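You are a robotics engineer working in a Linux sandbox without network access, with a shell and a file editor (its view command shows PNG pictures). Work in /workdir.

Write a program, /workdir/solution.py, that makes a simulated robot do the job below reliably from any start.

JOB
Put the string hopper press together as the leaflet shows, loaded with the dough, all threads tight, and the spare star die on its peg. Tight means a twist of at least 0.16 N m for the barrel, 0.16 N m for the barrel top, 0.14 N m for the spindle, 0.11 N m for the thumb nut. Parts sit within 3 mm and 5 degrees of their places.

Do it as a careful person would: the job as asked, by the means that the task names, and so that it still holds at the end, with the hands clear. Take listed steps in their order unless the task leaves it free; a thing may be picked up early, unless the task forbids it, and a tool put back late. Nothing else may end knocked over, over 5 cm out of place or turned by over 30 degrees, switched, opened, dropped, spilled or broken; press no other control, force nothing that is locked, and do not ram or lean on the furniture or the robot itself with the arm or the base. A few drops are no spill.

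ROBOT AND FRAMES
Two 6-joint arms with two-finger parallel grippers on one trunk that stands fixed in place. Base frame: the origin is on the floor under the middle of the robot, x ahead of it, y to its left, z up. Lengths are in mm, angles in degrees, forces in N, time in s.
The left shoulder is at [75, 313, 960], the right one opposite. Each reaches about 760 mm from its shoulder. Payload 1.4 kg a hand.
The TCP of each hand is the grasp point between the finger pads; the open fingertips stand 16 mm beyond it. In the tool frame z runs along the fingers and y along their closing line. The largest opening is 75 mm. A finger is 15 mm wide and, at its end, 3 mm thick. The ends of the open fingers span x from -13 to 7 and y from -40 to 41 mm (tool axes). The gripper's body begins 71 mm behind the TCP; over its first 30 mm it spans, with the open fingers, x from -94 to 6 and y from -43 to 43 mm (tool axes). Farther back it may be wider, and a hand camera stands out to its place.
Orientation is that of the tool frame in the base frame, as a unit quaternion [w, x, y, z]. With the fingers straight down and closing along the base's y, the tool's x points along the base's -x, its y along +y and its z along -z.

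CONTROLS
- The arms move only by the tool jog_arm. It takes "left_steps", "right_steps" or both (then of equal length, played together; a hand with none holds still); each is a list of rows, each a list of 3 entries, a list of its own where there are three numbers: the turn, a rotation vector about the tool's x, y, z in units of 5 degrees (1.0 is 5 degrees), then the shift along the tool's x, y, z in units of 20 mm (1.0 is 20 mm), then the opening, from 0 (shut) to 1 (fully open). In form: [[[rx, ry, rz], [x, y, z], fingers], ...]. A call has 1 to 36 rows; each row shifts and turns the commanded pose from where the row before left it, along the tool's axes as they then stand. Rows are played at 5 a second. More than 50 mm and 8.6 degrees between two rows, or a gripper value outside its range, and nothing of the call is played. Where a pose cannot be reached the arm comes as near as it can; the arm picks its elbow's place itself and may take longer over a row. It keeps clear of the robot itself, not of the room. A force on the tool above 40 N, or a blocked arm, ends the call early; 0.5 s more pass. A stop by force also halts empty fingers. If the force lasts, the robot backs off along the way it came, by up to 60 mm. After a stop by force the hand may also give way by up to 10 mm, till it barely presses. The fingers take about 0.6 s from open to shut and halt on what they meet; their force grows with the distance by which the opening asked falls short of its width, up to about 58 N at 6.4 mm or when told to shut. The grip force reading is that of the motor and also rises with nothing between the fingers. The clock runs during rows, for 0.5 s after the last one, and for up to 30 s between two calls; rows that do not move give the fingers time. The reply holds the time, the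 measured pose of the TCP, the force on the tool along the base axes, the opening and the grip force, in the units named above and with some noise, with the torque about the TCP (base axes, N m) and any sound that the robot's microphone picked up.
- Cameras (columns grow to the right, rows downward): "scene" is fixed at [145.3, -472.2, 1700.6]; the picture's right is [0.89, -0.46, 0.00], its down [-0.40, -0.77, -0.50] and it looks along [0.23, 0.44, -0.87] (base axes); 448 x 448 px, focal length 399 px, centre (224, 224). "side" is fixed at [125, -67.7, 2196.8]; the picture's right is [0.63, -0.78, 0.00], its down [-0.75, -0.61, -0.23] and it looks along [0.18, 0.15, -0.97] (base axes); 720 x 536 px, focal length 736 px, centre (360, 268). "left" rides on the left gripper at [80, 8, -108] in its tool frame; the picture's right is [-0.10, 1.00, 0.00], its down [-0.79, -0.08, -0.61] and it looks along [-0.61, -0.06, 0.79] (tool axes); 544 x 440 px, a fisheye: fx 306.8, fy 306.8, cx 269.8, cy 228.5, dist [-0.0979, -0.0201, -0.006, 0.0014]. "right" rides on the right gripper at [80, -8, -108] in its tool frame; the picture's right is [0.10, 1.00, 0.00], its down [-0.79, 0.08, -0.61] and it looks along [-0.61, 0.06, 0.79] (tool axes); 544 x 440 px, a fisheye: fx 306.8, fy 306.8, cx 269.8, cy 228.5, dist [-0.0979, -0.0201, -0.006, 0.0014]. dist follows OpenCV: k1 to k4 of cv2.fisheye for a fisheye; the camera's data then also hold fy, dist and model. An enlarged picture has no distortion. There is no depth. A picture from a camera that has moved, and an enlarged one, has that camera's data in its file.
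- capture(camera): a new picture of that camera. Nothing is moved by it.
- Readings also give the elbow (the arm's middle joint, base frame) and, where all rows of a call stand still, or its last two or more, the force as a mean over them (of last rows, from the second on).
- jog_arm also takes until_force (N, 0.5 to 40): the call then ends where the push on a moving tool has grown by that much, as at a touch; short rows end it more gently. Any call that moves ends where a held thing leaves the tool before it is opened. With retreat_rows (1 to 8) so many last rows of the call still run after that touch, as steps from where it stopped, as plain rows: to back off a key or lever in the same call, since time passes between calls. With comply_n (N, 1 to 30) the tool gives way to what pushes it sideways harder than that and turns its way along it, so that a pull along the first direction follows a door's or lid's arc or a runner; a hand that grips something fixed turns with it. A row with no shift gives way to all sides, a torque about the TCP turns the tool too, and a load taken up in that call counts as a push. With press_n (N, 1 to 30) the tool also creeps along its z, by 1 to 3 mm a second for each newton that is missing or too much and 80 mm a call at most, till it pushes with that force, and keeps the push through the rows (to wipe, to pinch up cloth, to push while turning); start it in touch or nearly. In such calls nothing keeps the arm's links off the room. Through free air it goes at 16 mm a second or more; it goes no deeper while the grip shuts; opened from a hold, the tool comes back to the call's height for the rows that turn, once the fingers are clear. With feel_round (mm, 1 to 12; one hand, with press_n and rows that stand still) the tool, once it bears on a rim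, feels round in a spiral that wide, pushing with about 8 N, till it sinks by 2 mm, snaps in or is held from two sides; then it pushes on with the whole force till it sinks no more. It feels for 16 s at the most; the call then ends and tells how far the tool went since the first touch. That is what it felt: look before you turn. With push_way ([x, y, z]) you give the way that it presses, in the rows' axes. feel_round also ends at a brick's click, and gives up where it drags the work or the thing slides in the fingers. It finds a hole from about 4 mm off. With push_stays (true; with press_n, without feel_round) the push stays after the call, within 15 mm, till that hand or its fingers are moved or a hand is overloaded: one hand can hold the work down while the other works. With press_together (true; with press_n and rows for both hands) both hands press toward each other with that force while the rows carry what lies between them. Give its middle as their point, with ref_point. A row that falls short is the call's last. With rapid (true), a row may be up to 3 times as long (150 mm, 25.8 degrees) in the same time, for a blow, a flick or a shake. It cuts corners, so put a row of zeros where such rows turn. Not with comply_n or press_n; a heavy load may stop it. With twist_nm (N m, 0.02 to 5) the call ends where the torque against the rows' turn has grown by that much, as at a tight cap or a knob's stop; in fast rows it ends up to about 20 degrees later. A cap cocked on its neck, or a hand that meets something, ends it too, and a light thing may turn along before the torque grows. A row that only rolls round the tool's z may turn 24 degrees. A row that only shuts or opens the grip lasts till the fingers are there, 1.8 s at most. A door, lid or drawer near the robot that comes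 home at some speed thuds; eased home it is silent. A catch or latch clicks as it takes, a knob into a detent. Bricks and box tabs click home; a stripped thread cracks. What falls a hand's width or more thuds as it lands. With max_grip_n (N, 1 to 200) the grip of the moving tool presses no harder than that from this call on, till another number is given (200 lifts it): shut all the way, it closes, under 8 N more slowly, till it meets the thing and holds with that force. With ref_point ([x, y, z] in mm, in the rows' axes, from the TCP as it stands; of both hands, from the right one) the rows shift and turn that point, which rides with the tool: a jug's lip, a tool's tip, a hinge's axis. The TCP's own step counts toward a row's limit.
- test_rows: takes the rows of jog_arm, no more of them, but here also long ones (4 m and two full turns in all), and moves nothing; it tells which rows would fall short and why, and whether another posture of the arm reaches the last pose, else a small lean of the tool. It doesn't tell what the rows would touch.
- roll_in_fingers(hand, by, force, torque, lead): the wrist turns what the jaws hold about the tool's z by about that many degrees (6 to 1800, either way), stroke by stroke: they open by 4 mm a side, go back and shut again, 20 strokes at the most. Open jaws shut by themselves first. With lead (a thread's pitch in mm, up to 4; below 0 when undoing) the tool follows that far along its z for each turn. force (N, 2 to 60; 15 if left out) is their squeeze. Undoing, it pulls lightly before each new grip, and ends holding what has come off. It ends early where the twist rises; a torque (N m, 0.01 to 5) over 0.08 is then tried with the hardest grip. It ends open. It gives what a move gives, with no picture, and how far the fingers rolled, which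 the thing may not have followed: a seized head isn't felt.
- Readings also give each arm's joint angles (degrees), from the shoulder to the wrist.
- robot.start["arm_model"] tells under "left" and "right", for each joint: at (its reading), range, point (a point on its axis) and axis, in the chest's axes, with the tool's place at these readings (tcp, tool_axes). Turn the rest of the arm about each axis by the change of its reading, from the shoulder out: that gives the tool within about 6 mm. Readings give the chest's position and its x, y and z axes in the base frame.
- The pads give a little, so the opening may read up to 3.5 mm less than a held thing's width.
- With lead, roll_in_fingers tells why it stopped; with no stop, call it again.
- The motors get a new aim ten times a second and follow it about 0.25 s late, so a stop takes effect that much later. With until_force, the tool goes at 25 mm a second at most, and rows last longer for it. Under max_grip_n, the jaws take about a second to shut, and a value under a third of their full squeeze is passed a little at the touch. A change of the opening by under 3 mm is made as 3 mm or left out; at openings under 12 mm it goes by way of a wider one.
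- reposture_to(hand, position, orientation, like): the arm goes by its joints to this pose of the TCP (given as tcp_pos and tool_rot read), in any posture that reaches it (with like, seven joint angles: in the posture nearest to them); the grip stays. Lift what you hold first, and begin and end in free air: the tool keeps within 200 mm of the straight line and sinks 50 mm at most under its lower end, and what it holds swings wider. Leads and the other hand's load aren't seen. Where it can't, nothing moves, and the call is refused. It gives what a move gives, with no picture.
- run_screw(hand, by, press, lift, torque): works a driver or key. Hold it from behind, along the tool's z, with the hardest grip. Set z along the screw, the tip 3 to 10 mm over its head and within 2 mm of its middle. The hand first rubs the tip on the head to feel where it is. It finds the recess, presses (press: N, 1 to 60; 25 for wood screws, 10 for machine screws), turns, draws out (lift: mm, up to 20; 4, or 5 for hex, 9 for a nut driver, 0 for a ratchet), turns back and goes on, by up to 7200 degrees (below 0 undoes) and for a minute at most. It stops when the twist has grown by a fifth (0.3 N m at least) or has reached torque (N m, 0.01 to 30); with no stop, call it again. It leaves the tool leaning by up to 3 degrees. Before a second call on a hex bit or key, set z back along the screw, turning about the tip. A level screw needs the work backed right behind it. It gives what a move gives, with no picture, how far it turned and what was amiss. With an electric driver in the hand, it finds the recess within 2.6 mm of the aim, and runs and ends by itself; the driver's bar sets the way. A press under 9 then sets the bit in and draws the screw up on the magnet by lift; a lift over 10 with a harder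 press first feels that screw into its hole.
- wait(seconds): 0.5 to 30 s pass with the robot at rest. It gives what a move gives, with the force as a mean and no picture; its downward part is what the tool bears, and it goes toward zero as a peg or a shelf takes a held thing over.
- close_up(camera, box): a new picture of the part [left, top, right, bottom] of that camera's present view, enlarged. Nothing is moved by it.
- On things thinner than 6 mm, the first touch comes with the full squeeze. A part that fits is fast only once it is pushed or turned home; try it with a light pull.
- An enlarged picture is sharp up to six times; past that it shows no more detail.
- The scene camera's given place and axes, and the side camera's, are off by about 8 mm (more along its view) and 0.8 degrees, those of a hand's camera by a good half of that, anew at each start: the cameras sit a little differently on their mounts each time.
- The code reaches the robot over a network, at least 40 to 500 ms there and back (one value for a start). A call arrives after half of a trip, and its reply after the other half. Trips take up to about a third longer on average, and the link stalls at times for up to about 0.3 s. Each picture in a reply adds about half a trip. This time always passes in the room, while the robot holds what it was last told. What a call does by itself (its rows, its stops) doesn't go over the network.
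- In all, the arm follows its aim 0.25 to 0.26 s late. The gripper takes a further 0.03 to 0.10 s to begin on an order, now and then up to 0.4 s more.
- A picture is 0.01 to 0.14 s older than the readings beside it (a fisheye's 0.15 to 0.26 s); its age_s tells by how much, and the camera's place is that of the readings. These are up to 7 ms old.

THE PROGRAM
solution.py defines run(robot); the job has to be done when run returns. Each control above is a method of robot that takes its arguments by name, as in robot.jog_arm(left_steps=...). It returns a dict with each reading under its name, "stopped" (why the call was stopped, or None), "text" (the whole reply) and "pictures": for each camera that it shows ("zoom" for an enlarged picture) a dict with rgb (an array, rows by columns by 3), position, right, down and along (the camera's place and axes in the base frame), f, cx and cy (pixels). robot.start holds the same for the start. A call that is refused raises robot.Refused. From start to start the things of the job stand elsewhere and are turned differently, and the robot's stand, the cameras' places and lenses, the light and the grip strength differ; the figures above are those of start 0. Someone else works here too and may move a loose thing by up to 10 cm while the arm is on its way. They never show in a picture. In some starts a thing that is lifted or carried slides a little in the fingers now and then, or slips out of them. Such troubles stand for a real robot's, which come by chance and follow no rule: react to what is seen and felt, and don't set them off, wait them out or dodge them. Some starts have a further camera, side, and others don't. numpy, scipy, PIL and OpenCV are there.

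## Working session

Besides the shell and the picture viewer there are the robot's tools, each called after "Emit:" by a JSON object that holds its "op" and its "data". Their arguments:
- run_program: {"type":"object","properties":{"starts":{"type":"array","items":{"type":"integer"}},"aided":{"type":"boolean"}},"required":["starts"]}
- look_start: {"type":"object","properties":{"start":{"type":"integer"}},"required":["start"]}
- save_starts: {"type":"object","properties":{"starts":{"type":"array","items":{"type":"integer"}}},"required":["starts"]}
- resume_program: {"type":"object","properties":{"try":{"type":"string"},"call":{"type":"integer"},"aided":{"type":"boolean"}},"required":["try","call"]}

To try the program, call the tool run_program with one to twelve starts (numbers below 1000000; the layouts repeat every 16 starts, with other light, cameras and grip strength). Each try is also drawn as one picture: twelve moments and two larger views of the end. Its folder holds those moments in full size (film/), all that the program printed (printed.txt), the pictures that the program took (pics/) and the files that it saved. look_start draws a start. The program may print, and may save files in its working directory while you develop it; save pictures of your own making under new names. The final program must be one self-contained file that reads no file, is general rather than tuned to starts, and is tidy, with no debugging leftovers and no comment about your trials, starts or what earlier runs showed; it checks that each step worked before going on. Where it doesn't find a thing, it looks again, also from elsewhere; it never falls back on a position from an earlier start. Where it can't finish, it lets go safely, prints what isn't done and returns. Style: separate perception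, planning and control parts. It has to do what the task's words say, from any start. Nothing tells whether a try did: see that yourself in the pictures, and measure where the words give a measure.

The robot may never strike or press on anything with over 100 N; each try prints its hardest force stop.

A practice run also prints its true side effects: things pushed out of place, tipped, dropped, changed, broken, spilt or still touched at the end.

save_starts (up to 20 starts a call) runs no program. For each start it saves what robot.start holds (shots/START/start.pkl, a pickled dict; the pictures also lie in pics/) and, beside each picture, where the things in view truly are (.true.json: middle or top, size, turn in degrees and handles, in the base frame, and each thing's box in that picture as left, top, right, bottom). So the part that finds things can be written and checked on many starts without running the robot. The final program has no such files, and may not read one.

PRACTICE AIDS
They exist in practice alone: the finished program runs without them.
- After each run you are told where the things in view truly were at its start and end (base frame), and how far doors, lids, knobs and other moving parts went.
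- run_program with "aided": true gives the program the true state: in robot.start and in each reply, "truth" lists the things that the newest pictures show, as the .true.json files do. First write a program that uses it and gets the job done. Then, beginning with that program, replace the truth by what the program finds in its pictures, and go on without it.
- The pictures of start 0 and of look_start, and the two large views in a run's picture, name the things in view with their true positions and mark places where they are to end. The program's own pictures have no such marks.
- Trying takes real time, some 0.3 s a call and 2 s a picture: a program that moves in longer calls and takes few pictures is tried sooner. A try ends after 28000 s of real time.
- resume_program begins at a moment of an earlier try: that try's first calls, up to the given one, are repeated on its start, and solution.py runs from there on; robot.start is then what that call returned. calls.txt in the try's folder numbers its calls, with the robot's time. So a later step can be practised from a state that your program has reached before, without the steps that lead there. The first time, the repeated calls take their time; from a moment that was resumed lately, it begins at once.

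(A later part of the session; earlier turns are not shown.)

```bash
cd /workdir; cat src/36_world.py; cat dev/hooks.py
```

```text
# How a part may slip in the fingers: by how much it drops, and by how much it pivots.
SLIPS = [(drop, pivot) for pivot in (0, -9, 9, -18, 18) for drop in (0, 7, -7)]


class World:
    """What is known of the table: the press so far, the loose parts, and the bare top."""

    CELL = 5.0

    def __init__(self, reckoner):
        self.reckoner = reckoner
        self.fitted = {}        # the parts in the press, with their poses in the stand's frame
        self.loose = {}         # the other parts, with their poses,
        self.trust = {}         # how sure these are,
        self.sightings = []     # all places where one seemed to be,
        self.refuted = []       # and those where it turned out not to be
        self.homes = {}         # where each part was first taken from
        self.tried = []         # the places and bearings at which a hand has tried the present part
        axes = [np.arange(low, high, self.CELL) for low, high in WORK_AREA]
        self.cells = np.stack(np.meshgrid(*axes, indexing="ij"), -1)
        self.bare = np.zeros(self.cells.shape[:2], bool)

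    @property
    def stand(self):
        return self.reckoner.stand

    @property
    def table(self):
        return self.reckoner.table

    def press(self, without=None, doubted=None):
        """The press as it stands. A doubted part hides what is behind it, but shows no edges."""
        return Group([*STAND.shapes, *(Group(kind.shapes, frame, blank=kind is doubted)
                                       for kind, frame in self.fitted.items()
                                       if kind is not without)], self.stand)

    def others(self, without=None):
        return [waiting(kind, frame) for kind, frame in self.loose.items() if kind is not without]

    def obstacles(self, without=None):
        return [*([] if without is STAND else [self.press(without)]), *self.others(without)]

    def map_bare_table(self, view):
        points = np.c_[self.cells.reshape(-1, 2), np.full(self.bare.size, self.table)]
        green = view.tint(points, "green") > 0.6
        steep = unit(view.eye - points)[:, 2] > 0.5
        self.bare |= (green & steep & view.shows(points)).reshape(self.bare.shape)

    def fix_hand(self, arm, view, doubted=None, slide=4.0, guess=None):
        """Finds the hand's pose against the press from a picture of it. Tells if that worked.

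        If the press does not look as expected, it may have slid or turned on the table.
        """
        state = arm.side, arm.joints, arm.play
        guess, enough = (self.stand, 0.82) if guess is None else (guess, 0.9)

        def fit(start, slide, doubt=False):
            press = self.press(doubted=doubted)
            spread = self.reckoner.sight_model(*state)[1]
            if doubt:
                press.pose, spread = start, spread + np.diag([8, 8, 2, 0.5, 0.5, 5]) ** 2
            return fit_edges(view, press, spread, self.others(), slide, 20 if doubt else 14, start)

        seen = best = fit(self.stand, slide)
        for turn, slide in ((0, 4), (0, 20), (-12, 10), (12, 10), (-24, 10), (24, 10)):
            if best.support < enough:
                other = fit(nudged(guess, np.r_[0, 0, 0, UP * turn]), slide, doubt=True)
                best = max(best, other, key=lambda fit: fit.support)
        if best.support > max(seen.support + 0.06, 0.7):
            self.reckoner.allow_for(*state, best.pose)
            seen = fit(best.pose, 0)
        if seen.support > 0.7:
            self.reckoner.take_in(*state, seen)
            arm.place_view(view)
        return seen.support > 0.7

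    def grounding(self, view, kind, frame):
        """How surely a part stands on a tray or the table, and is not one of the leaflet's."""
        middle = np.r_[footing(kind, frame)[:2], self.table + TRAY_FLOOR]
        points = middle + circles(kind.radius + 8, kind.radius + 16)
        points = points[view.shows(points)
                        & ~Group([waiting(kind, frame), self.press()]).hides(points, view.eye)]
        return ramp(view.tint(points, "green", "dark").mean(), 0.2, 0.5) if len(points) > 7 else 1

    def sight(self, view, kind, upset):
        """All places in a picture at which a part may be."""
        return [Sighting(kind, righted(frame), score * self.grounding(view, kind, frame))
                for score, frame in search(view, kind, self.table, upset)]

    def fix_part(self, view, kind, slide=10.0):
        """Finds a loose part's exact pose from a close picture. Tells if it is there."""
        expected = waiting(kind, self.loose[kind])
        rocking = 0.4 if expected.pose[2, 2] == 1 else 4
        turning = 5 if kind.period > 90 or has_fallen(expected.pose) else 0.01
        spread = (slide, slide, 0.6 * slide, rocking, rocking, turning)
        seen = fit_in_depth(view, expected, spread, self.obstacles(kind), slide, 0.85)
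        if kind is HANDLE:      # It looks much the same when it lies upside down.
            overturned = waiting(kind, expected.pose @ pose(UP * kind.height, (180, 0, 0)))
            other = fit_in_depth(view, overturned, spread, self.obstacles(kind), slide, 0.85)
            seen = max(seen, other, key=lambda fit: fit.support + 0.04 * has_fallen(fit.pose))
        # From close by, polished steel shows the colours of its surroundings.
        coloured = ("steel" in kind.colours or slide < 5
                    or match_colour(view, kind, Group([], seen.pose), 2)[0] > 0.2)
        there = (seen.support > (0.55 if coloured else 0.8)
                 and (slide < 5 or self.grounding(view, kind, seen.pose) > 0.3))
        if there:
            self.loose[kind] = righted(seen.pose)
        return there

    def fix_height(self, view, kind):
        """Checks how far down its thread a part has come. Tells if it stands on the axis."""
        body = Group(kind.shapes, self.stand @ self.fitted[kind])
        seen = fit_edges(view, body, (0.3, 0.3, 3, 0.3, 0.3, 0.01), [self.press(kind)], reach=14)
        level = seen.pose[2, 3] - self.table
        if seen.support > 0.55 and abs(level - self.fitted[kind][2, 3]) > 0.8:
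            self.fitted[kind][2, 3] = level - 0.3
        return seen.support > 0.55

    def find_in_seat(self, view, kind):
        """Where a part lies in its seat or on the press, or None; and whether it is seated."""
        seat = self.stand @ self.fitted[kind]
        if kind is DOUGH:
            return None, self.holds_dough(view)
        turning, press = 5 if kind is HANDLE else 0.01, [self.press(kind)]
        seen = fit_edges(view, Group(kind.shapes, seat), (1.5, 1.5, 3, 2, 2, turning), press, 0, 20)
        if not bears_out(view, kind, seen, 0.55, 0):
            levels = np.linspace(kind.seat[2], kind.mouth, 3) + self.table
            bodies = [Group(kind.shapes, pose((*seat[:2, 3], z), seat[:3, :3])) for z in levels]
            fits = [fit_edges(view, body, (10, 10, 2, 8, 8, turning), press, slide, 20)
                    for body in bodies for slide in (8, 25)]
            fits = [fit for fit in fits if bears_out(view, kind, fit, 0.7, 0.3)
                    and fit.pose[2, 3] > levels[0] - 4]
            if not fits:
                return None, False
            seen = max(fits, key=lambda fit: fit.support)
        miss, sight = difference(seen.pose, seat), unit(seat[:3, 3] - view.eye)
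        return seen.pose, (norm(np.cross(sight, miss[:3])) < 1.8 and abs(sight @ miss[:3]) < 4
                           and norm(miss[3:5]) < kind.rocking)

    def holds_dough(self, view):
        """Whether the dough's top shows deep in the barrel, with bare wall above it."""
        top, shares = DOUGH.seat[2] + DOUGH.height, []
        for radius, level in ((12, top), (22, top + 9)):
            points = apply(self.stand, circles(radius) + UP * level)
            points = points[view.shows(points) & ~self.press(DOUGH).hides(points, view.eye)]
            if len(points) < 4:
                return False
            shares.append(view.tint(points, "pale").mean())
        return shares[0] > 0.5 > shares[1]

    def fix_square(self, view):
        """Finds how the spindle's square is turned, by the bearing of its level edges."""
        frame = fit_edges(view, Group(SPINDLE.shapes[:1], self.stand @ self.fitted[SPINDLE]),
                          (2, 2, 2, 0.3, 0.3, 0.01), slide=3, reach=10).pose
        square, stud = (view.silhouette(Group([disc(*size)], frame))
                        for size in ((6, 71.5, 79), (3.8, 79.5, 95)))
        pixels = np.argwhere(square > stud)[:, ::-1].astype(float)
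        slopes = np.stack([view.sample(pixels + step, 1.4) - view.sample(pixels - step, 1.4)
                           for step in np.eye(2)], 1).sum(2)
        here, along = (view.on_level(pixels + step, frame[2, 3] + 76)
                       for step in (0, unit(slopes[:, ::-1] * (1, -1))))
        bearings = bearing((along - here).T)
        # Upright edges look like level ones that run along the line of sight.
        across = np.abs(wrap(bearings - bearing(frame[:3, 3] - view.eye), 180)) > 30
        weights = np.linalg.norm(slopes, axis=1) * across
        yaw = max(np.arange(0, 90, 0.5),
                  key=lambda yaw: weights @ np.exp(-(wrap(bearings - yaw, 90) / 3.5) ** 2))
        self.fitted[SPINDLE] = upright(*SPINDLE.seat, yaw - yaw_of(self.stand))

    def find_stand(self, *views):
        """Searches pictures for the stand. Returns the pose that it seems to have, or None."""
        press = replace(STAND, shapes=self.press().shapes)
        for view in views:
            score, frame = search_stand(view, press, self.table)
            if score > 0.45:
                return frame
        return None

    def find_parts(self, view, upset=None):
        """Searches a picture for all loose parts, of which one may have fallen over."""
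        for old in self.sightings:
            if norm(old.middle - view.eye) < 480 and view.shows(around(old.middle, 30)).all():
                old.score *= 0.7
        for kind in (kind for kind in PARTS if kind not in self.fitted):
            for new in self.sight(view, kind, kind is upset):
                new.score *= 1 - 0.6 * ramp(norm(new.pose[:3, 3] - view.eye), 430, 750)
                new.score *= 0.6 ** sum(map(new.repeats, self.refuted))
                same = [new, *filter(new.repeats, self.sightings)]
                self.sightings = [other for other in self.sightings if other not in same]
                self.sightings.append(max(same, key=lambda other: other.score))
        self.weigh_sightings()

    def examine(self, view, kind, upset=None):
        """Searches an enlarged picture of where a part seems to be, which bears that out or not."""
        found = [new for new in self.sight(view, kind, kind is upset) if new.score > SURE]
        if found:
            self.sightings = [other for other in self.sightings if other.kind is not kind]
            self.sightings.append(max(found, key=lambda new: new.score))
        else:
            self.refute(kind)
        self.weigh_sightings()

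    def weigh_sightings(self):
        """Settles on the likeliest place for each loose part."""
        press = self.press()
        self.sightings = [other for other in self.sightings if other.score > 0.2
                          and press.distance([other.middle])[0] > min(0.6 * other.kind.radius, 9)]
        chosen = best_reading(self.sightings)
        self.loose = {sighting.kind: sighting.pose for sighting in chosen}
        self.trust = {sighting.kind: sighting.score for sighting in chosen}

    def knows(self, kind):
        return kind in self.loose and self.trust[kind] > SURE

    def refute(self, kind):
        """A part is not where it was thought to be."""
        self.refuted.append(Sighting(kind, self.loose.pop(kind)))
        self.sightings = [other for other in self.sightings if not other.repeats(self.refuted[-1])]

    def rethink(self, view, kind):
        """A close picture does not show a part as expected. It may lie there another way up."""
        expected = Sighting(kind, self.loose[kind])
        self.refute(kind)
        found = [new for new in self.sight(view, kind, True)
                 if new.score > 0.7 and new.pose[:3, 2] @ expected.pose[:3, 2] < 0.98
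                 and norm(new.middle - expected.middle) < 35]
        if found:
            self.restore(kind, max(found, key=lambda new: new.score).pose)

    def remove(self, kind):
        """A part has been taken from the table. Returns where it was."""
        taken = Sighting(kind, self.loose.pop(kind))
        self.sightings = [other for other in self.sightings if not other.excludes(taken)]
        self.homes.setdefault(kind, footing(kind, taken.pose))
        return taken.pose

    def level_places(self, kind):
        """Places on the trays that are known to be level, since parts have stood there."""
        return [place for other, place in self.homes.items()
                if not other.holder and (other is kind or other.rest == TRAY_FLOOR)]

    def has_room(self, kind, points):
        """Whether a part could lie along these points, clear of the things and of their holders."""
        holders = [Group(other.holder, pose(place)) for other, place in self.homes.items()]
        return Group([*self.obstacles(kind), *holders]).distance(points).min() > 20

    def off_seat(self, kind):
        return self.loose[kind][:3, 3] - apply(self.stand, kind.seat)

    def suppose_seated(self, kind):
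        """A part may have got into its seat by chance, which is still to be checked."""
        if kind in self.loose:
            self.remove(kind)
        self.fitted[kind] = upright(*kind.seat)

    def unseat(self, kind, place):
        """A part is not in its seat: it is higher on its thread, lies near by, or is gone."""
        seat = self.fitted.pop(kind)
        if place is not None:
            miss = difference(place, self.stand @ seat)
            if kind.pitch and norm(miss[:2]) < 3 and norm(miss[3:5]) < 6:
                self.fitted[kind] = shifted(seat, UP * miss[2])
            else:
                self.restore(kind, righted(place))

    def restore(self, kind, frame):
        """A part has been set down on the table."""
        self.loose[kind], self.trust[kind] = frame, 1.0
        self.sightings.append(Sighting(kind, frame))


def bears_out(view, kind, seen, edges, colour):
    """Whether a fit of a part on the press shows these shares of its edges and of its colour.

    The ring has much the same edges as the brass die, which must therefore show more of both.
    """
    if kind is BRASS_DIE:
        edges = colour = 0.85
    inside = view.silhouette(Group(kind.shapes, seen.pose))
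    return seen.support > edges and cv2.mean(view.colour(*kind.colours), inside)[0] >= colour


def fit_camera_mount(arm, view):
    """Corrects the camera's place on the hand by where it shows the fingers. Tells if it could."""
    hand, view.screens = view.screens[0], []
    about_camera = carry_twist(view.eye, hand.position)
    spread = about_camera @ np.diag([3, 3, 3, 0.3, 0.3, 0.3]) ** 2 @ about_camera.T
    seen = fit_in_depth(view, hand, spread, (), 12, 0.92)
    if seen.support > 0.8:
        arm.mount = inverse(seen.pose) @ view.pose
    arm.place_view(view)
    return seen.support > 0.8


def fit_hold(arm, view, obstacles=()):
    """Finds how the part sits in the fingers, also after it has slid. Tells if it could."""
    shapes, tip = view.screens.pop().shapes, apply(arm.tool, FINGERTIP)

    def fit(frame, spread, slide, reach):
        axes = carry_twist(tip, frame[:3, 3]) @ np.kron(np.eye(2), arm.tool[:3, :3])
        covariance = axes @ np.diag(np.square(spread)) @ axes.T
        return fit_edges(view, Group(shapes, frame), covariance, obstacles, slide, reach)

    def merit(seen):
        return seen.support - 0.004 * norm(difference(seen.pose, expected))

    expected = arm.tool @ arm.first_hold
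    seen = best = fit(expected, (1.5, 1, 1.5, 1, 2, 2), 3, 14)
    for drop, pivot in SLIPS:
        if merit(best) < 0.85:
            start = turned(shifted(expected, -UP * drop), pivot * arm.tool[:3, 1], tip)
            best = max(best, fit(start, (4, 1.5, 4, 1.5, 5, 2), 6, 20), key=merit)
    if merit(best) > merit(seen) + 0.05:
        seen = fit(best.pose, (4, 1.5, 4, 1.5, 5, 2), 0, 10)
        arm.first_hold = inverse(arm.tool) @ seen.pose
    if seen.support > 0.45:
        arm.hold = inverse(arm.tool) @ seen.pose
    arm.place_view(view)
    return seen.support > 0.45


def righted(frame):
    """The pose set quite upright if it leans no more than may be a fault of the fit."""
    return upright(*frame[:3, 3], yaw_of(frame)) if norm(lean_of(frame)) < 5 else frame


def around(point, radius):
    """Points that span a ball, for a picture to take in."""
    return point + radius * np.vstack([np.eye(3), -np.eye(3)])


# ---------------- dev hooks (never part of the final program)
import pickle,time,os,traceback,json
RAW=open('raw.log','w',buffering=1)
np.set_printoptions(precision=2,suppress=True,linewidth=170)
LOG=open('dev.log','w',buffering=1);CALLS=[0];PIC=[0];T0=time.time();LAST={};SAVE_RAW=False
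def log(*a): print('[%d]'%CALLS[0],*a,file=LOG)
def say(*a): log(*a);print(*a)
class Counting:
    def __init__(s,robot): s._r=robot;s.start=robot.start;s.Refused=robot.Refused
    def __getattr__(s,n):
        f=getattr(s._r,n)
        def g(**k):
            r=f(**k);CALLS[0]+=1;LAST[n]=r
            for t in r.get('truth',[]) if isinstance(r.get('truth'),list) else []: LAST['T'+t['name']]=t
            extra=[l for l in r['text'].split('\n') if not l.startswith(('clock','left_','right_','chest','left joints','right joints','truth'))]
            if n not in('capture','close_up') and (r.get('stopped') or extra): log('TEXT',n,r.get('stopped'),extra)
            return r
        return g
def overlay(view,bodies):
    im=view.rgb[...,::-1].copy()
    for b in bodies:
        o=Outline(view,b,[x for x in [*view.screens,*bodies] if x is not b])
        if len(o)<1: continue
        _,px,n=o.place();way,w=o.offsets(3)
        for p,a,b in zip(px,way,w):
            cv2.circle(im,tuple(np.round(p*16).astype(int)),12,(255,255,0) if b>0 and abs(a)<1.5 else (255,0,255),-1,cv2.LINE_AA,4)
    return im[::-1,::-1].copy()
_fit=fit_edges
def fit_edges(view,expected,spread,obstacles=(),slide=0.0,reach=8.0,start=None):
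    r=_fit(view,expected,spread,obstacles,slide,reach,start)
    import sys
    who=sys._getframe(1).f_code.co_name
    if who=='fit': who=sys._getframe(2).f_code.co_name
    if who!='search':
        if not hasattr(view,'n'): view.n=CALLS[0];view.drawn=[]
        view.drawn=[d for d in view.drawn if d[0]!=who]+[(who,Group(expected.shapes,r.pose))]
        sc=view.screens;view.screens=sc[:1];im=overlay(view,[d[1] for d in view.drawn]);view.screens=sc
        cv2.imwrite('v%04d.jpg'%view.n,im.astype(np.uint8),[1,92])
        log('fit',who,'sup %.2f'%r.support,'d',difference(r.pose,expected.pose),'sd',np.diag(r.covariance)**.5)
    return r
_note=Arm.note
def note(s,reply):
    j0=s.joints;_note(s,reply);import sys
    f=sys._getframe(2);who=f.f_code.co_name+'<'+f.f_back.f_code.co_name
    if sys._getframe(1).f_code.co_name=='look':
        who='LOOK'
    log(s.side[0],who,'t%.0f'%reply['clock'],'tip',apply(s.tool,FINGERTIP).round(1),'lag',s.order-s.ease,'mv',s.joints-j0,'b',s.bias.round(1),'gap',s.gap,reply[s.side+'_grip_force'],'f',np.array(reply.get(s.side+'_mean force',reply[s.side+'_contact_force'])).round(1),'m',reply[s.side+'_moment'])
    RAW.write(json.dumps([CALLS[0],s.side,who,reply[s.side+'_joint angles'],reply[s.side+'_tcp_pos'],reply[s.side+'_tool_rot'],s.order.round(3).tolist(),s.joints.round(3).tolist()])+'\n')
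Arm.note=note
KINDS={k.name:k for k in (STAND,*PARTS)}
ARMKEYS=('grip','first_hold','mount','joints','order','gap','asked_gap','play','hold','lens','source','taken_at','mishaps','bias')
def dump(job,name):
    w=job.world;r=w.reckoner
    d=dict(calls=CALLS[0],homes={k.name:v for k,v in w.homes.items()},sightings=[(x.kind.name,x.pose,x.score) for x in w.sightings],trust={k.name:v for k,v in w.trust.items()},working=job.working.side,middle=job.middle,berth=job.berth,parked=[a.side for a in job.parked],rk=(r.errors,r.covariance,r.stand),fitted={k.name:v for k,v in w.fitted.items()},loose={k.name:v for k,v in w.loose.items()},bare=w.bare,
      arms={h:({k:(a.grip and vars(a.grip)) if k=='grip' else getattr(a,k) for k in ARMKEYS},a.held and a.held.name) for h,a in job.arms.items()},start={k:v for k,v in job.robot.start.items() if k!='truth'})
    pickle.dump(d,open(name+'.pkl','wb'));log('CHECKPOINT',name,CALLS[0],'real %.0fs'%(time.time()-T0))
def restore(robot,path):
    d=pickle.load(open(path,'rb'));robot=Counting(robot);robot.start=d['start'];job=Job(robot);w=job.world;r=w.reckoner;CALLS[0]=d['calls']
    r.errors,r.covariance,r.stand=d['rk'];w.fitted={KINDS[k]:v for k,v in d['fitted'].items()};w.loose={KINDS[k]:v for k,v in d['loose'].items()};w.bare=d['bare']
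    w.trust={k:d.get('trust',{}).get(k.name,.6) for k in PARTS}
    w.sightings=[Sighting(KINDS[k],p,c) for k,p,c in d.get('sightings',())]
    job.working=job.arms[d.get('working','right')];job.middle=d.get('middle',0);job.berth=d.get('berth',r.stand[:3,3]);job.parked={job.arms[s] for s in d.get('parked',())}
    for h,(a,held) in d['arms'].items():
        for k,v in a.items():
            if k in ARMKEYS: setattr(job.arms[h],k,v)
        job.arms[h].held=held and KINDS[held];job.arms[h].grip=Grip(**a['grip']) if a.get('grip') else held and KINDS[held].grip
    w.homes={KINDS[k]:v for k,v in d.get('homes',{}).items()}
    return job
TRUE={'stand':'press stand','dough':'dough roll'}
def true(kind):
    t=LAST.get('T'+TRUE.get(kind.name,kind.name));return t and (t['centre'],t['foot_top_z'],t['yaw'],t['tilt'])
def guarded(f):
    def run(robot):
        try: f(robot)
        except Exception: say(*[f"{f.name}:{f.lineno}" for f in traceback.extract_tb(__import__("sys").exc_info()[2])],traceback.format_exc().splitlines()[-1][:200])
    return run
def rel(kind):
    t=true(kind);s=true(STAND)
    if not t or not s: return 'no truth'
    ring=np.array(s[0][:2])+25*heading(s[2])[:2];seat=ring+kind.seat[0]*heading(s[2])[:2]
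    return 'off %s z %d yaw %d tilt %d stand %s %d'%((np.array(t[0][:2])-seat).round(),t[1][0]-720,wrap(t[2]-s[2]),t[3],ring.round(),s[2])
_look=Arm.look;_place=Arm.place_view;JOB=[];RECS=open('looks.pkl','wb')
def record(s,v):
    if not JOB: return
    w=JOB[0].world
    pickle.dump(dict(n=CALLS[0],side=s.side,f=v.f,centre=v.centre,position=list(v.read),pose=v.pose,tool=s.tool,gap=s.gap,held=s.held and s.held.name,hold=s.hold,stand=w.stand,
      fitted={k.name:x for k,x in w.fitted.items()},loose={k.name:x for k,x in w.loose.items()},truth={k[1:]:t for k,t in LAST.items() if k[0]=='T'}),RECS);RECS.flush()
_vinit=View.__init__
def vinit(s,picture,frame=None): _vinit(s,picture,frame);s.read=picture['position']
View.__init__=vinit
def place(s,v): _place(s,v);record(s,v);return v
Arm.place_view=place
_jinit=Job.__init__
def jinit(s,robot): _jinit(s,robot);JOB[:]=[s]
Job.__init__=jinit
def watch(name):
    f=getattr(Job,name)
    def g(s,*a,**k):
        kind=next((x for x in a if isinstance(x,Kind)),None) or next((x.held for x in a if isinstance(x,Arm)),None)
        try: r=f(s,*a,**k)
        except Trouble as t:
            log('TROUBLE',name,kind and kind.name,t,kind and true(kind));raise
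        log('WATCH',name,kind and kind.name,'est z %.1f'%s.world.fitted[kind][2,3] if kind in s.world.fitted else '',kind and rel(kind),r if isinstance(r,(bool,float)) else '')
        if name in('fit','prepare','draw_stand_near','take','place'): dump(s,'cp%04d_%s_%s'%(CALLS[0],name,kind.name.split()[-1] if kind else ''))
        return r
    setattr(Job,name,g)
for _n in ('prepare','draw_stand_near','locate','take','bring','put_in','start_thread','place','confirm','see_thread','tighten','screw_home','fit','step_back','put_back','drag_stand','learn_arm','nudge_die','fetch_stand_back'): watch(_n)
_fp=World.find_parts
def fp(s,v,u=None):
    _fp(s,v,u);log('CLAIMS',*['%s %.2f(%d)'%(k.name,s.trust[k],norm(f[:2,3]-true(k)[0][:2]) if true(k) else -1) for k,f in s.loose.items()])
World.find_parts=fp
_ex=World.examine
def ex(s,v,k,u=None):
    _ex(s,v,k,u);f=s.loose.get(k)
    log('CLAIMS examine',k.name,f is not None and '%.2f lean %d bearing %d at %s'%(s.trust[k],norm(lean_of(f)),bearing(f[:3,2]),footing(k,f).round()),true(k))
    if f is not None: cv2.imwrite('v%04d.jpg'%CALLS[0],overlay(v,[Group(k.shapes,f)]))
World.examine=ex
_run=run
_pr=plan_righting
def plan_righting(w,arms,kind):
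    r=_pr(w,arms,kind)
    if r[0] is None: log('WATCH plan_righting none',kind.name);return r
    (a,yaw,tilt),(place,fy,ft)=r;f=w.loose[kind];l=lean_toward(f,yaw)
    log('WATCH plan_righting',kind.name,a.side,'lean %d grasp %d %d'%(l,wrap(yaw-outward(a,f[:3,3])),tilt),'release',place.round(),round(wrap(fy-outward(a,place))),ft,'left %d'%(tilt+l-ft));return r
def topple(job,kind,turn=85,drop=3,side=1,place=None):
    """dev only: lays a part over, or (turn=0) sets it on the tray floor"""
    w=job.world;f=w.loose[kind];arm=job.arms[TRAYS[kind]]
    t0=45 if turn else 10
    c,yaw=rate_grasp(w,arm,kind,rate_yaws(arm,f[:3,3]),t0)
    while yaw is None: t0+=5 if not turn else -5;c,yaw=rate_grasp(w,arm,kind,rate_yaws(arm,f[:3,3]),t0)
    job.take(kind,arm,yaw,t0)
    w.loose[kind]=pose(turn=(0,90,0)) if kind.waist else np.eye(4)
    opts=release_options(w,arm,kind) if place is None else None;del w.loose[kind]
    if place is None:
        c,(p,y,t)=min(opts,key=lambda o:0.3*o[0]+abs(t0-turn-o[1][2])+5*(np.sign(wrap(o[1][1]-outward(arm,o[1][0])))!=side))
    else: p,y,t=np.array([*place,w.table+4]),outward(arm,np.array([*place,0])),t0-turn
    arm.source=(p+UP*drop,y,t);job.put_back(arm);job.park(arm);arm.look()
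    log('WATCH toppled',kind.name,t0,t,p.round(),true(kind))
```

```bash
cd /workdir; cat src/40_plan.py
```

```text
# ======================================================================
# Planning: postures, grasps and paths
# ======================================================================

STRAIGHT_ELBOW, BENT_ELBOW, STEADY_ELBOW = 20.0, 50.0, 75.0
TILTS, STEEP_TILTS = range(-40, 50, 5), range(-65, 75, 5)
TRAVEL_ROOM = 30.0
LONGEST_STROKE = 150.0
RISE = 15.0         # how far over its mouth a part is brought before it is lined up


def hand_pose(tip, yaw, tilt):
    """The tool's pose with the fingertips at a point, tilted from down toward the bearing yaw."""
    axes = rotation((0, 0, yaw)) @ rotation((0, 180 - tilt, 0))
    return pose(tip - axes @ FINGERTIP, axes)


def hand_yaw(tool):
    return bearing(tool[:3, 1]) - 90


def hand_tilt(tool):
    return np.degrees(np.arctan2(tool[:3, 2] @ heading(hand_yaw(tool)), -tool[2, 2]))


def backed(tool, distance):
    """The tool's pose drawn back along its fingers."""
    return shifted(tool, -distance * tool[:3, 2])


def outward(arm, point):
    return bearing(point - arm.foot)


def reach(arm, tool, near=None, margin=3.0):
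    """Joint angles for a pose of the tool that keep a margin to the limits, or None."""
    low, high = arm.chain.low + margin, arm.chain.high - margin
    low[2] = max(low[2], STRAIGHT_ELBOW + 2 * margin)
    if near is None:
        swing = np.sign(arm.chain.axes[0, 2]) * outward(arm, tool[:3, 3])
        near = np.array([swing, 35, 85, 50, 90, 0.0])
    return solve_joints(arm.forward, tool, near, low, high)


def clearance(world, arm, joints, gap, without=None, tips=True):
    """The least room between the arm with its load and the table, its things or the trunk."""
    tool, _, places, _ = arm.forward(joints)
    balls = hand_balls(5 * round(gap / 5))
    balls = balls if tips else balls[balls[:, 2] < 4]
    fingers = tool[:3, 2]
    motor = places[4] + 25 * unit(np.cross(fingers, np.cross(places[4] - places[5], fingers)))
    points = np.vstack([apply(tool, balls[:, :3]), np.linspace(places[2], places[4], 5), motor])
    radii = np.r_[balls[:, 3], [45] * 5, 44]
    if arm.held and tips:
        corners = np.vstack(Group(arm.held.shapes, tool @ arm.hold).hulls())[::2]
        points, radii = np.vstack([points, corners]), np.r_[radii, np.zeros(len(corners))]
    room = min((points[:, 2] - radii).min() - world.table - TRAY_FLOOR,
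               (TRUNK.distance(points) - radii).min(), 60)
    for body in world.obstacles(without):
        near = np.linalg.norm(points[:, :2] - body.position[:2], axis=1) - radii < 130 + room
        if near.any():
            room = min(room, (body.distance(points[near]) - radii[near]).min())
    return room


def straight_path(arm, goal, step=15.0, whole=True):
    """Joint angles that take the hand along a straight line to a pose, or as far as it can go."""
    start, joints, path = arm.tool, arm.joints, []
    twist = difference(goal, start)
    count = 1 + int(max(norm(twist[:3]) / step, norm(twist[3:]) / 8))
    for share in np.arange(1, count + 1) / count:
        joints = reach(arm, nudged(start, share * twist), joints, margin=0.5)
        if joints is None and (whole or not path):
            raise Trouble("a pose is out of reach")
        if joints is None:
            break
        path.append(joints)
    return path


def raised(arm, joints, height):
    """The posture with the hand lifted as far toward a height as it goes, drawn in if need be."""
    tool = arm.forward(joints)[0]
    inward = -heading(outward(arm, tool[:3, 3]))
    for rise, drawn in product(np.arange(height - tool[2, 3], 0, -40), range(0, 200, 20)):
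        posture = reach(arm, shifted(tool, UP * rise + inward * drawn), joints)
        if posture is not None:
            return posture
    return joints


def free_path(world, arm, goal):
    """Joint angles that lead to the goal posture over the things on the table.

    Near its two ends, which may lie close to something, the path needs less room.
    """
    gap = max(arm.gap, arm.asked_gap)
    ends = np.array([arm.forward(joints)[0][:3, 3] for joints in (arm.joints, goal)])
    rooms = np.array([clearance(world, arm, joints, gap) - 2 for joints in (arm.joints, goal)])

    def spare_room(joints):
        aside = np.linalg.norm(arm.forward(joints)[0][:2, 3] - ends[:, :2], axis=1)
        return clearance(world, arm, joints, gap) - min(TRAVEL_ROOM, *(rooms + 0.6 * aside))

    best = (-np.inf, [goal])
    for height in np.r_[0, np.arange(ends[:, 2].min() + 25, world.table + 380, 25)]:
        path = [*(raised(arm, end, height) for end in (arm.joints, goal) if height), goal]
        spare = np.inf
        for a, b in zip([arm.joints, *path], path):
            for joints in np.linspace(a, b, 3 + int(np.abs(b - a).max() / 2.5))[1:-1]:
                if spare > best[0]:
                    spare = min(spare, spare_room(joints))
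        if spare >= 0:
            return path
        best = max(best, (spare, path), key=lambda item: item[0])
    if best[0] < 12 - TRAVEL_ROOM:
        raise Trouble("there is no free way for the arm")
    return best[1]


def vantage(world, arm, point, distance, turn=0.0, tilt=10.0, roll=0.0, below=10.0):
    """A posture in which the camera sees a point from a distance, clear of the fingertips."""
    eye = arm.mount[:3, 3]
    sight = rotation((0, below, 0)) @ unit(FINGERTIP - eye)
    for more in range(0, 45, 5):
        for share in (1.0, 0.6):
            tool = hand_pose(np.zeros(3), outward(arm, point) + turn * share, tilt + more)
            tool = tool @ pose(turn=(roll * share, 0, 0))
            tool = shifted(tool, point - apply(tool, eye + sight * distance))
            joints = reach(arm, tool, margin=5)
            if joints is not None and clearance(world, arm, joints, FULL_GAP) > 40:
                return joints
    return None


def rate_posture(world, arm, tip, yaw, tilt, gap, rise, without=None):
    """What it costs to work at a point with this hand pose, coming from rise mm above.

    At the press, where no part is left out, the fine work wants the elbow bent further.
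    """
    joints = reach(arm, hand_pose(tip, yaw, tilt), margin=6)
    if joints is None:
        return np.inf
    above = reach(arm, hand_pose(tip + UP * rise, yaw, tilt), joints, 4)
    if above is None:
        return np.inf
    room = clearance(world, arm, joints, gap, without, tips=False)
    stretch = max(BENT_ELBOW - min(joints[2], above[2]), 0)
    stretch += 0.5 * max(STEADY_ELBOW - joints[2], 0) * (without is None)
    return np.inf if room < 3 else 1.5 * max(14 - room, 0) + 0.5 * stretch


def best_yaw(world, arm, tip, yaws, *posture):
    """The cheapest of some bearings (cost, yaw) for the hand, its posture's cost included.

    Bearings that have been tried at this place cost more.
    """
    tried = np.array([yaw for place, yaw in world.tried if norm((place - tip)[:2]) < 20])
    best = (np.inf, None)
    for cost, yaw in sorted(yaws):
        cost += 8 * np.exp(-(wrap(tried - yaw) / 20) ** 2).sum()
        if cost < best[0]:
            best = min(best, (cost + rate_posture(world, arm, tip, yaw, *posture), yaw),
                       key=lambda item: item[0])
    return best


def rate_yaws(arm, point, yaws=None):
    """These bearings, or all, each with a cost for turning the hand from straight out."""
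    straight = outward(arm, point)
    yaws = straight + np.arange(-105, 106, 15) if yaws is None else yaws
    return [(0.08 * abs(wrap(yaw - straight)), yaw) for yaw in yaws]


def grip_on(kind, frame):
    return kind.waist if has_fallen(frame) else kind.grip


def hover_height(kind, grip):
    """How far from its grip the hand waits before it comes down on a part."""
    if grip is kind.waist:
        return min(kind.radius, kind.height) + 25
    return max(kind.height - grip.height + 15, 28)


def lean_toward(frame, yaw):
    """How far a part leans toward a bearing. The hand's tilt must grow by that to right it."""
    return np.degrees(np.arctan2(frame[:3, 2] @ heading(yaw), frame[2, 2]))


def crosswise(kind, frame):
    """The bearing that the hand must have, or have reversed, to grip a part; None if any does."""
    if kind is HANDLE:
        return yaw_of(frame)
    return bearing(frame[:3, 2]) if abs(frame[2, 2]) < 0.99 else None


def grasp_pose(kind, frame, yaw, tilt):
    """The tool's pose for gripping a loose part, from about this bearing."""
    across = crosswise(kind, frame)
    yaw = yaw if across is None else yaw + wrap(across - yaw, 180)
    if has_fallen(frame):
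        return backed(hand_pose(apply(frame, UP * kind.waist.height), yaw, tilt), -7)
    height = kind.grip.height_at(tilt + lean_toward(frame, yaw))
    return hand_pose(apply(frame, UP * height), yaw, tilt)


def stances(arm, kind, frame):
    """The ways to face a loose part: bearings with their costs, and its lean toward them."""
    point, across = frame[:3, 3], crosswise(kind, frame)
    if across is None:
        leans = (-180, 180) if has_fallen(frame) else (0,)
        return [(rate_yaws(arm, point), lean) for lean in leans]
    leans = [(yaw, lean_toward(frame, yaw)) for yaw in (across, across + 180)]
    leans += [(yaw, lean - 360 * np.sign(lean)) for yaw, lean in leans if abs(lean) > 160]
    return [(rate_yaws(arm, point, [yaw]), lean) for yaw, lean in leans]


def remoteness(arm, frame):
    """The cost of working far from the shoulder, where the hand's pose is known less well."""
    return 0.05 * norm((arm.foot - frame[:3, 3])[:2])


def rate_grasp(world, arm, kind, yaws, tilt):
    """The cheapest of some bearings for gripping a loose part with this tilt, after its cost."""
    frame = world.loose[kind]
    grip, tip = grip_on(kind, frame), apply(grasp_pose(kind, frame, yaws[0][1], tilt), FINGERTIP)
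    return best_yaw(world, arm, tip, yaws, tilt, grip.opening, hover_height(kind, grip), kind)


def plan_seating(world, arm, kind, tilt):
    """The cost and the bearing of the hand for bringing a part to its seat."""
    tip = apply(world.stand, (*kind.seat[:2], kind.release + kind.grip.height_at(tilt)))
    if kind is HANDLE:
        square = yaw_of(world.stand @ world.fitted[SPINDLE])
        yaws = rate_yaws(arm, tip, square + np.arange(0, 360, 90))
    elif kind.pitch:
        # The hand comes wound back, with as long a first stroke before it as it can have.
        yaws = [(0.12 * (60 - back), outward(arm, tip) + back) for back in range(60, 10, -10)]
    else:
        yaws = rate_yaws(arm, tip)
    if kind is STAR_DIE:    # The ring should not stand between the camera and the peg.
        rim, press = tip + circles(kind.radius)[::3] + UP * RISE, world.press()
        eyes = [apply(hand_pose(tip + UP * RISE, yaw, tilt), arm.mount[:3, 3]) for _, yaw in yaws]
        yaws = [(cost + 40 * press.hides(rim, eye).mean(), yaw)
                for (cost, yaw), eye in zip(yaws, eyes)]
    rise = RISE + kind.mouth - kind.release
    return best_yaw(world, arm, tip, yaws, tilt, kind.grip.width + 8, rise)


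def plan_grasp(world, arms, kind):
    """The arm, its bearing and its tilt for taking a part so that it can bring it to its seat.

    The spindle cannot be stood up on the tray, so the hand may bring it at a steeper tilt.
    """
    frame, steepest, best = world.loose[kind], 70 if kind is SPINDLE else 46, (np.inf, None)
    for arm in sorted(arms, key=lambda arm: remoteness(arm, frame)):
        far = remoteness(arm, frame)
        for yaws, lean in stances(arm, kind, frame):
            for tilt in sorted(TILTS, key=lambda tilt: abs(tilt + lean - kind.tilt)):
                cost = far + 0.4 * abs(tilt + lean - kind.tilt)
                if cost < best[0] and -3 < tilt + lean < steepest:
                    cost += plan_seating(world, arm, kind, tilt + lean)[0]
                    if cost < best[0]:
                        more, yaw = rate_grasp(world, arm, kind, yaws, tilt)
                        best = min(best, (cost + more, (arm, yaw, tilt)), key=lambda item: item[0])
    return best[1]


def plan_nudge(world, arms, aside):
    """The arm, its bearing and its tilt for closing the fingers over the ring from a side."""
    tip, plans = apply(world.stand, UP * RING_TOP), []
    for arm, tilt in product(arms, range(0, 50, 10)):
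        yaws = [(cost + 40 * abs(np.cos(np.radians(yaw - aside))), yaw)
                for cost, yaw in rate_yaws(arm, tip)]
        cost, yaw = best_yaw(world, arm, tip, yaws, tilt, FULL_GAP, 30)
        plans.append((cost + 0.6 * tilt, (arm, yaw, tilt)))
    cost, plan = min(plans, key=lambda item: item[0])
    if cost == np.inf:
        raise Trouble("the ring is out of reach")
    return plan


def release_options(world, arm, kind):
    """Places, bearings and tilts at which the hand can let go of a fallen part, with their costs.

    At a steep tilt the hand has to stay a little higher. The handle is set on one end beside
    the place, and tips over onto it toward the hand.
    """
    lift, options = UP * (kind.radius - 4), []
    places = sorted(world.level_places(kind), key=lambda place: norm(place - arm.foot))[:2]
    for place, turn, tilt in product(places, (-105, -75, 0, 75, 105), STEEP_TILTS):
        yaw = outward(arm, place) + turn
        if kind is HANDLE:
            half = kind.radius * np.sign(tilt) * heading(yaw)
            if not world.has_room(kind, np.linspace(place - half, place + half, 9)):
                continue
            place = place + 0.8 * half
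        for drop in (-3, 9, 21):
            cost = rate_posture(world, arm, place + lift + UP * drop, yaw, tilt, FULL_GAP, 35, kind)
            if cost < np.inf:
                options.append((cost + 25 * drop / kind.radius, (place + UP * drop, yaw, tilt)))
    return options


def rate_release(arm, kind, place, yaw, lean):
    """What it costs to let go of a part that leans so far toward the bearing yaw.

    Best of all it comes to stand. Else it should lie with its head across the arm's line and
    a little toward the robot, from where the hand can turn it farthest.
    """
    if kind is HANDLE:
        return 0.25 * abs(lean) if abs(lean) < 82 else np.inf
    tipping = np.degrees(np.arctan2(kind.radius, kind.height / 2))
    if abs(lean) < 0.85 * tipping and not kind.holder:
        return 0.7 * abs(lean)
    head = abs(wrap(yaw + 180 * (lean < 0) - outward(arm, place)))
    return min(60 + 0.5 * rest + 2 * abs(abs(lean) - rest) + 0.5 * abs(head - 105)
               for rest in kind.leans)


def plan_righting(world, arms, kind):
    """A grasp of a fallen part, and the place, bearing and tilt for setting it down again.

    Both are None if it is out of reach.
    """
    best = (np.inf, None, None)
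    for arm in arms:
        releases, far = release_options(world, arm, kind), remoteness(arm, world.loose[kind])
        for (yaws, lean), tilt in product(stances(arm, kind, world.loose[kind]), STEEP_TILTS):
            cost, yaw = rate_grasp(world, arm, kind, yaws, tilt)
            for more, (place, facing, final) in releases if cost < np.inf else ():
                total = far + 0.5 * (cost + more) + rate_release(arm, kind, place, facing,
                                                                 tilt + lean - final)
                if total < best[0]:
                    best = total, (arm, yaw, tilt), (place, facing, final)
    return best[1:]


def carrying_pose(arm, point, yaw):
    """The tool's pose that holds its part upright on a point, with the hand at a bearing."""
    tool = turned(arm.tool, -lean_of(arm.tool @ arm.hold), point)
    tool = turned(tool, UP * (yaw - hand_yaw(tool)), point)
    return shifted(tool, point - (tool @ arm.hold)[:3, 3])


def resting_pose(arm, place, yaw, tilt):
    """The tool's pose that sets its part on a place: upright, or else with this tilt."""
    if tilt is None:
        return carrying_pose(arm, place, yaw)
    tool = hand_pose(place, yaw, tilt)
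    return shifted(tool, UP * (place - footing(arm.held, tool @ arm.hold)))


def stroke_range(world, arm, tool):
    """How far the hand can turn either way about the press's axis from this pose."""
    axis, limits = world.stand[:3, 3], []
    straight = wrap(outward(arm, axis) - hand_yaw(tool))
    for step in (-5, 5):
        angle, joints = straight, reach(arm, turned(tool, UP * straight, axis))
        while joints is not None and abs(angle - straight) < LONGEST_STROKE:
            joints = reach(arm, turned(tool, UP * (angle + step), axis), joints, 9)
            angle += step * (joints is not None)
        limits.append(angle)
    return limits


def plan_strokes(world, arm, tip, wanted, hover):
    """The least tilt at which the hand can turn this far about a point, and its two end bearings.

    The less it is tilted, the truer the reading of the twist.
    """
    plans, straight = [(-np.inf, 0, 0, 0)], outward(arm, tip)
    for tilt in range(10, 50, 5):
        tool = hand_pose(tip, straight, tilt)
        if reach(arm, backed(tool, hover), margin=5) is not None:
            low, high = stroke_range(world, arm, tool)
            merit = min(high - low, wanted) - 1.5 * tilt
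            plans.append((merit, tilt, straight + low, straight + high))
    _, tilt, low, high = max(plans)
    if high - low < 20:
        raise Trouble("the thread is out of reach")
    return tilt, low, high


def plan_drag(world, arms):
    """The shift over the bare table that brings the stand nearest to both arms."""
    x, length, width, corner = PLATE
    rim = np.array(slab(x, 0, 0, length, width, corner, 3))
    rim = apply(world.stand, np.vstack([np.linspace(a, b, 1 + int(norm(b - a) / 10), endpoint=False)
                                        for a, b in zip(rim, np.roll(rim, -1, 0))]))[:, :2]
    cells = np.c_[world.cells.reshape(-1, 2), np.full(world.bare.size, world.table + 6)]
    under = (world.press().distance(cells) < 14).reshape(world.bare.shape)
    bare = cv2.morphologyEx((world.bare | under).astype(np.uint8), cv2.MORPH_CLOSE, np.ones((2, 2)))
    room = cv2.distanceTransform(bare, cv2.DIST_L2, 5) * world.CELL

    def room_at(shift):
        places = (rim + shift - world.cells[0, 0]) / world.CELL
        return pick_pixels(room, places[:, ::-1]).min()

    def cost(shift):
        ring = world.stand[:2, 3] + shift
        far = {side: norm(ring - arm.foot[:2]) for side, arm in arms.items()}
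        return max(far["right"], far["left"] - 40, 400) + 0.05 * norm(shift)

    shifts = [np.array([dx, dy], float) for dx in range(-260, 1, 10) for dy in range(-120, 121, 10)]
    for shift in sorted(shifts, key=cost):
        if cost(shift) > cost(np.zeros(2)) - 15:
            break
        if all(room_at(shift * share) >= 8 + 10 * min(2 * share, 1)
               for share in np.linspace(1, 0.1, 10)):
            return np.r_[shift, 0]
    return None
```

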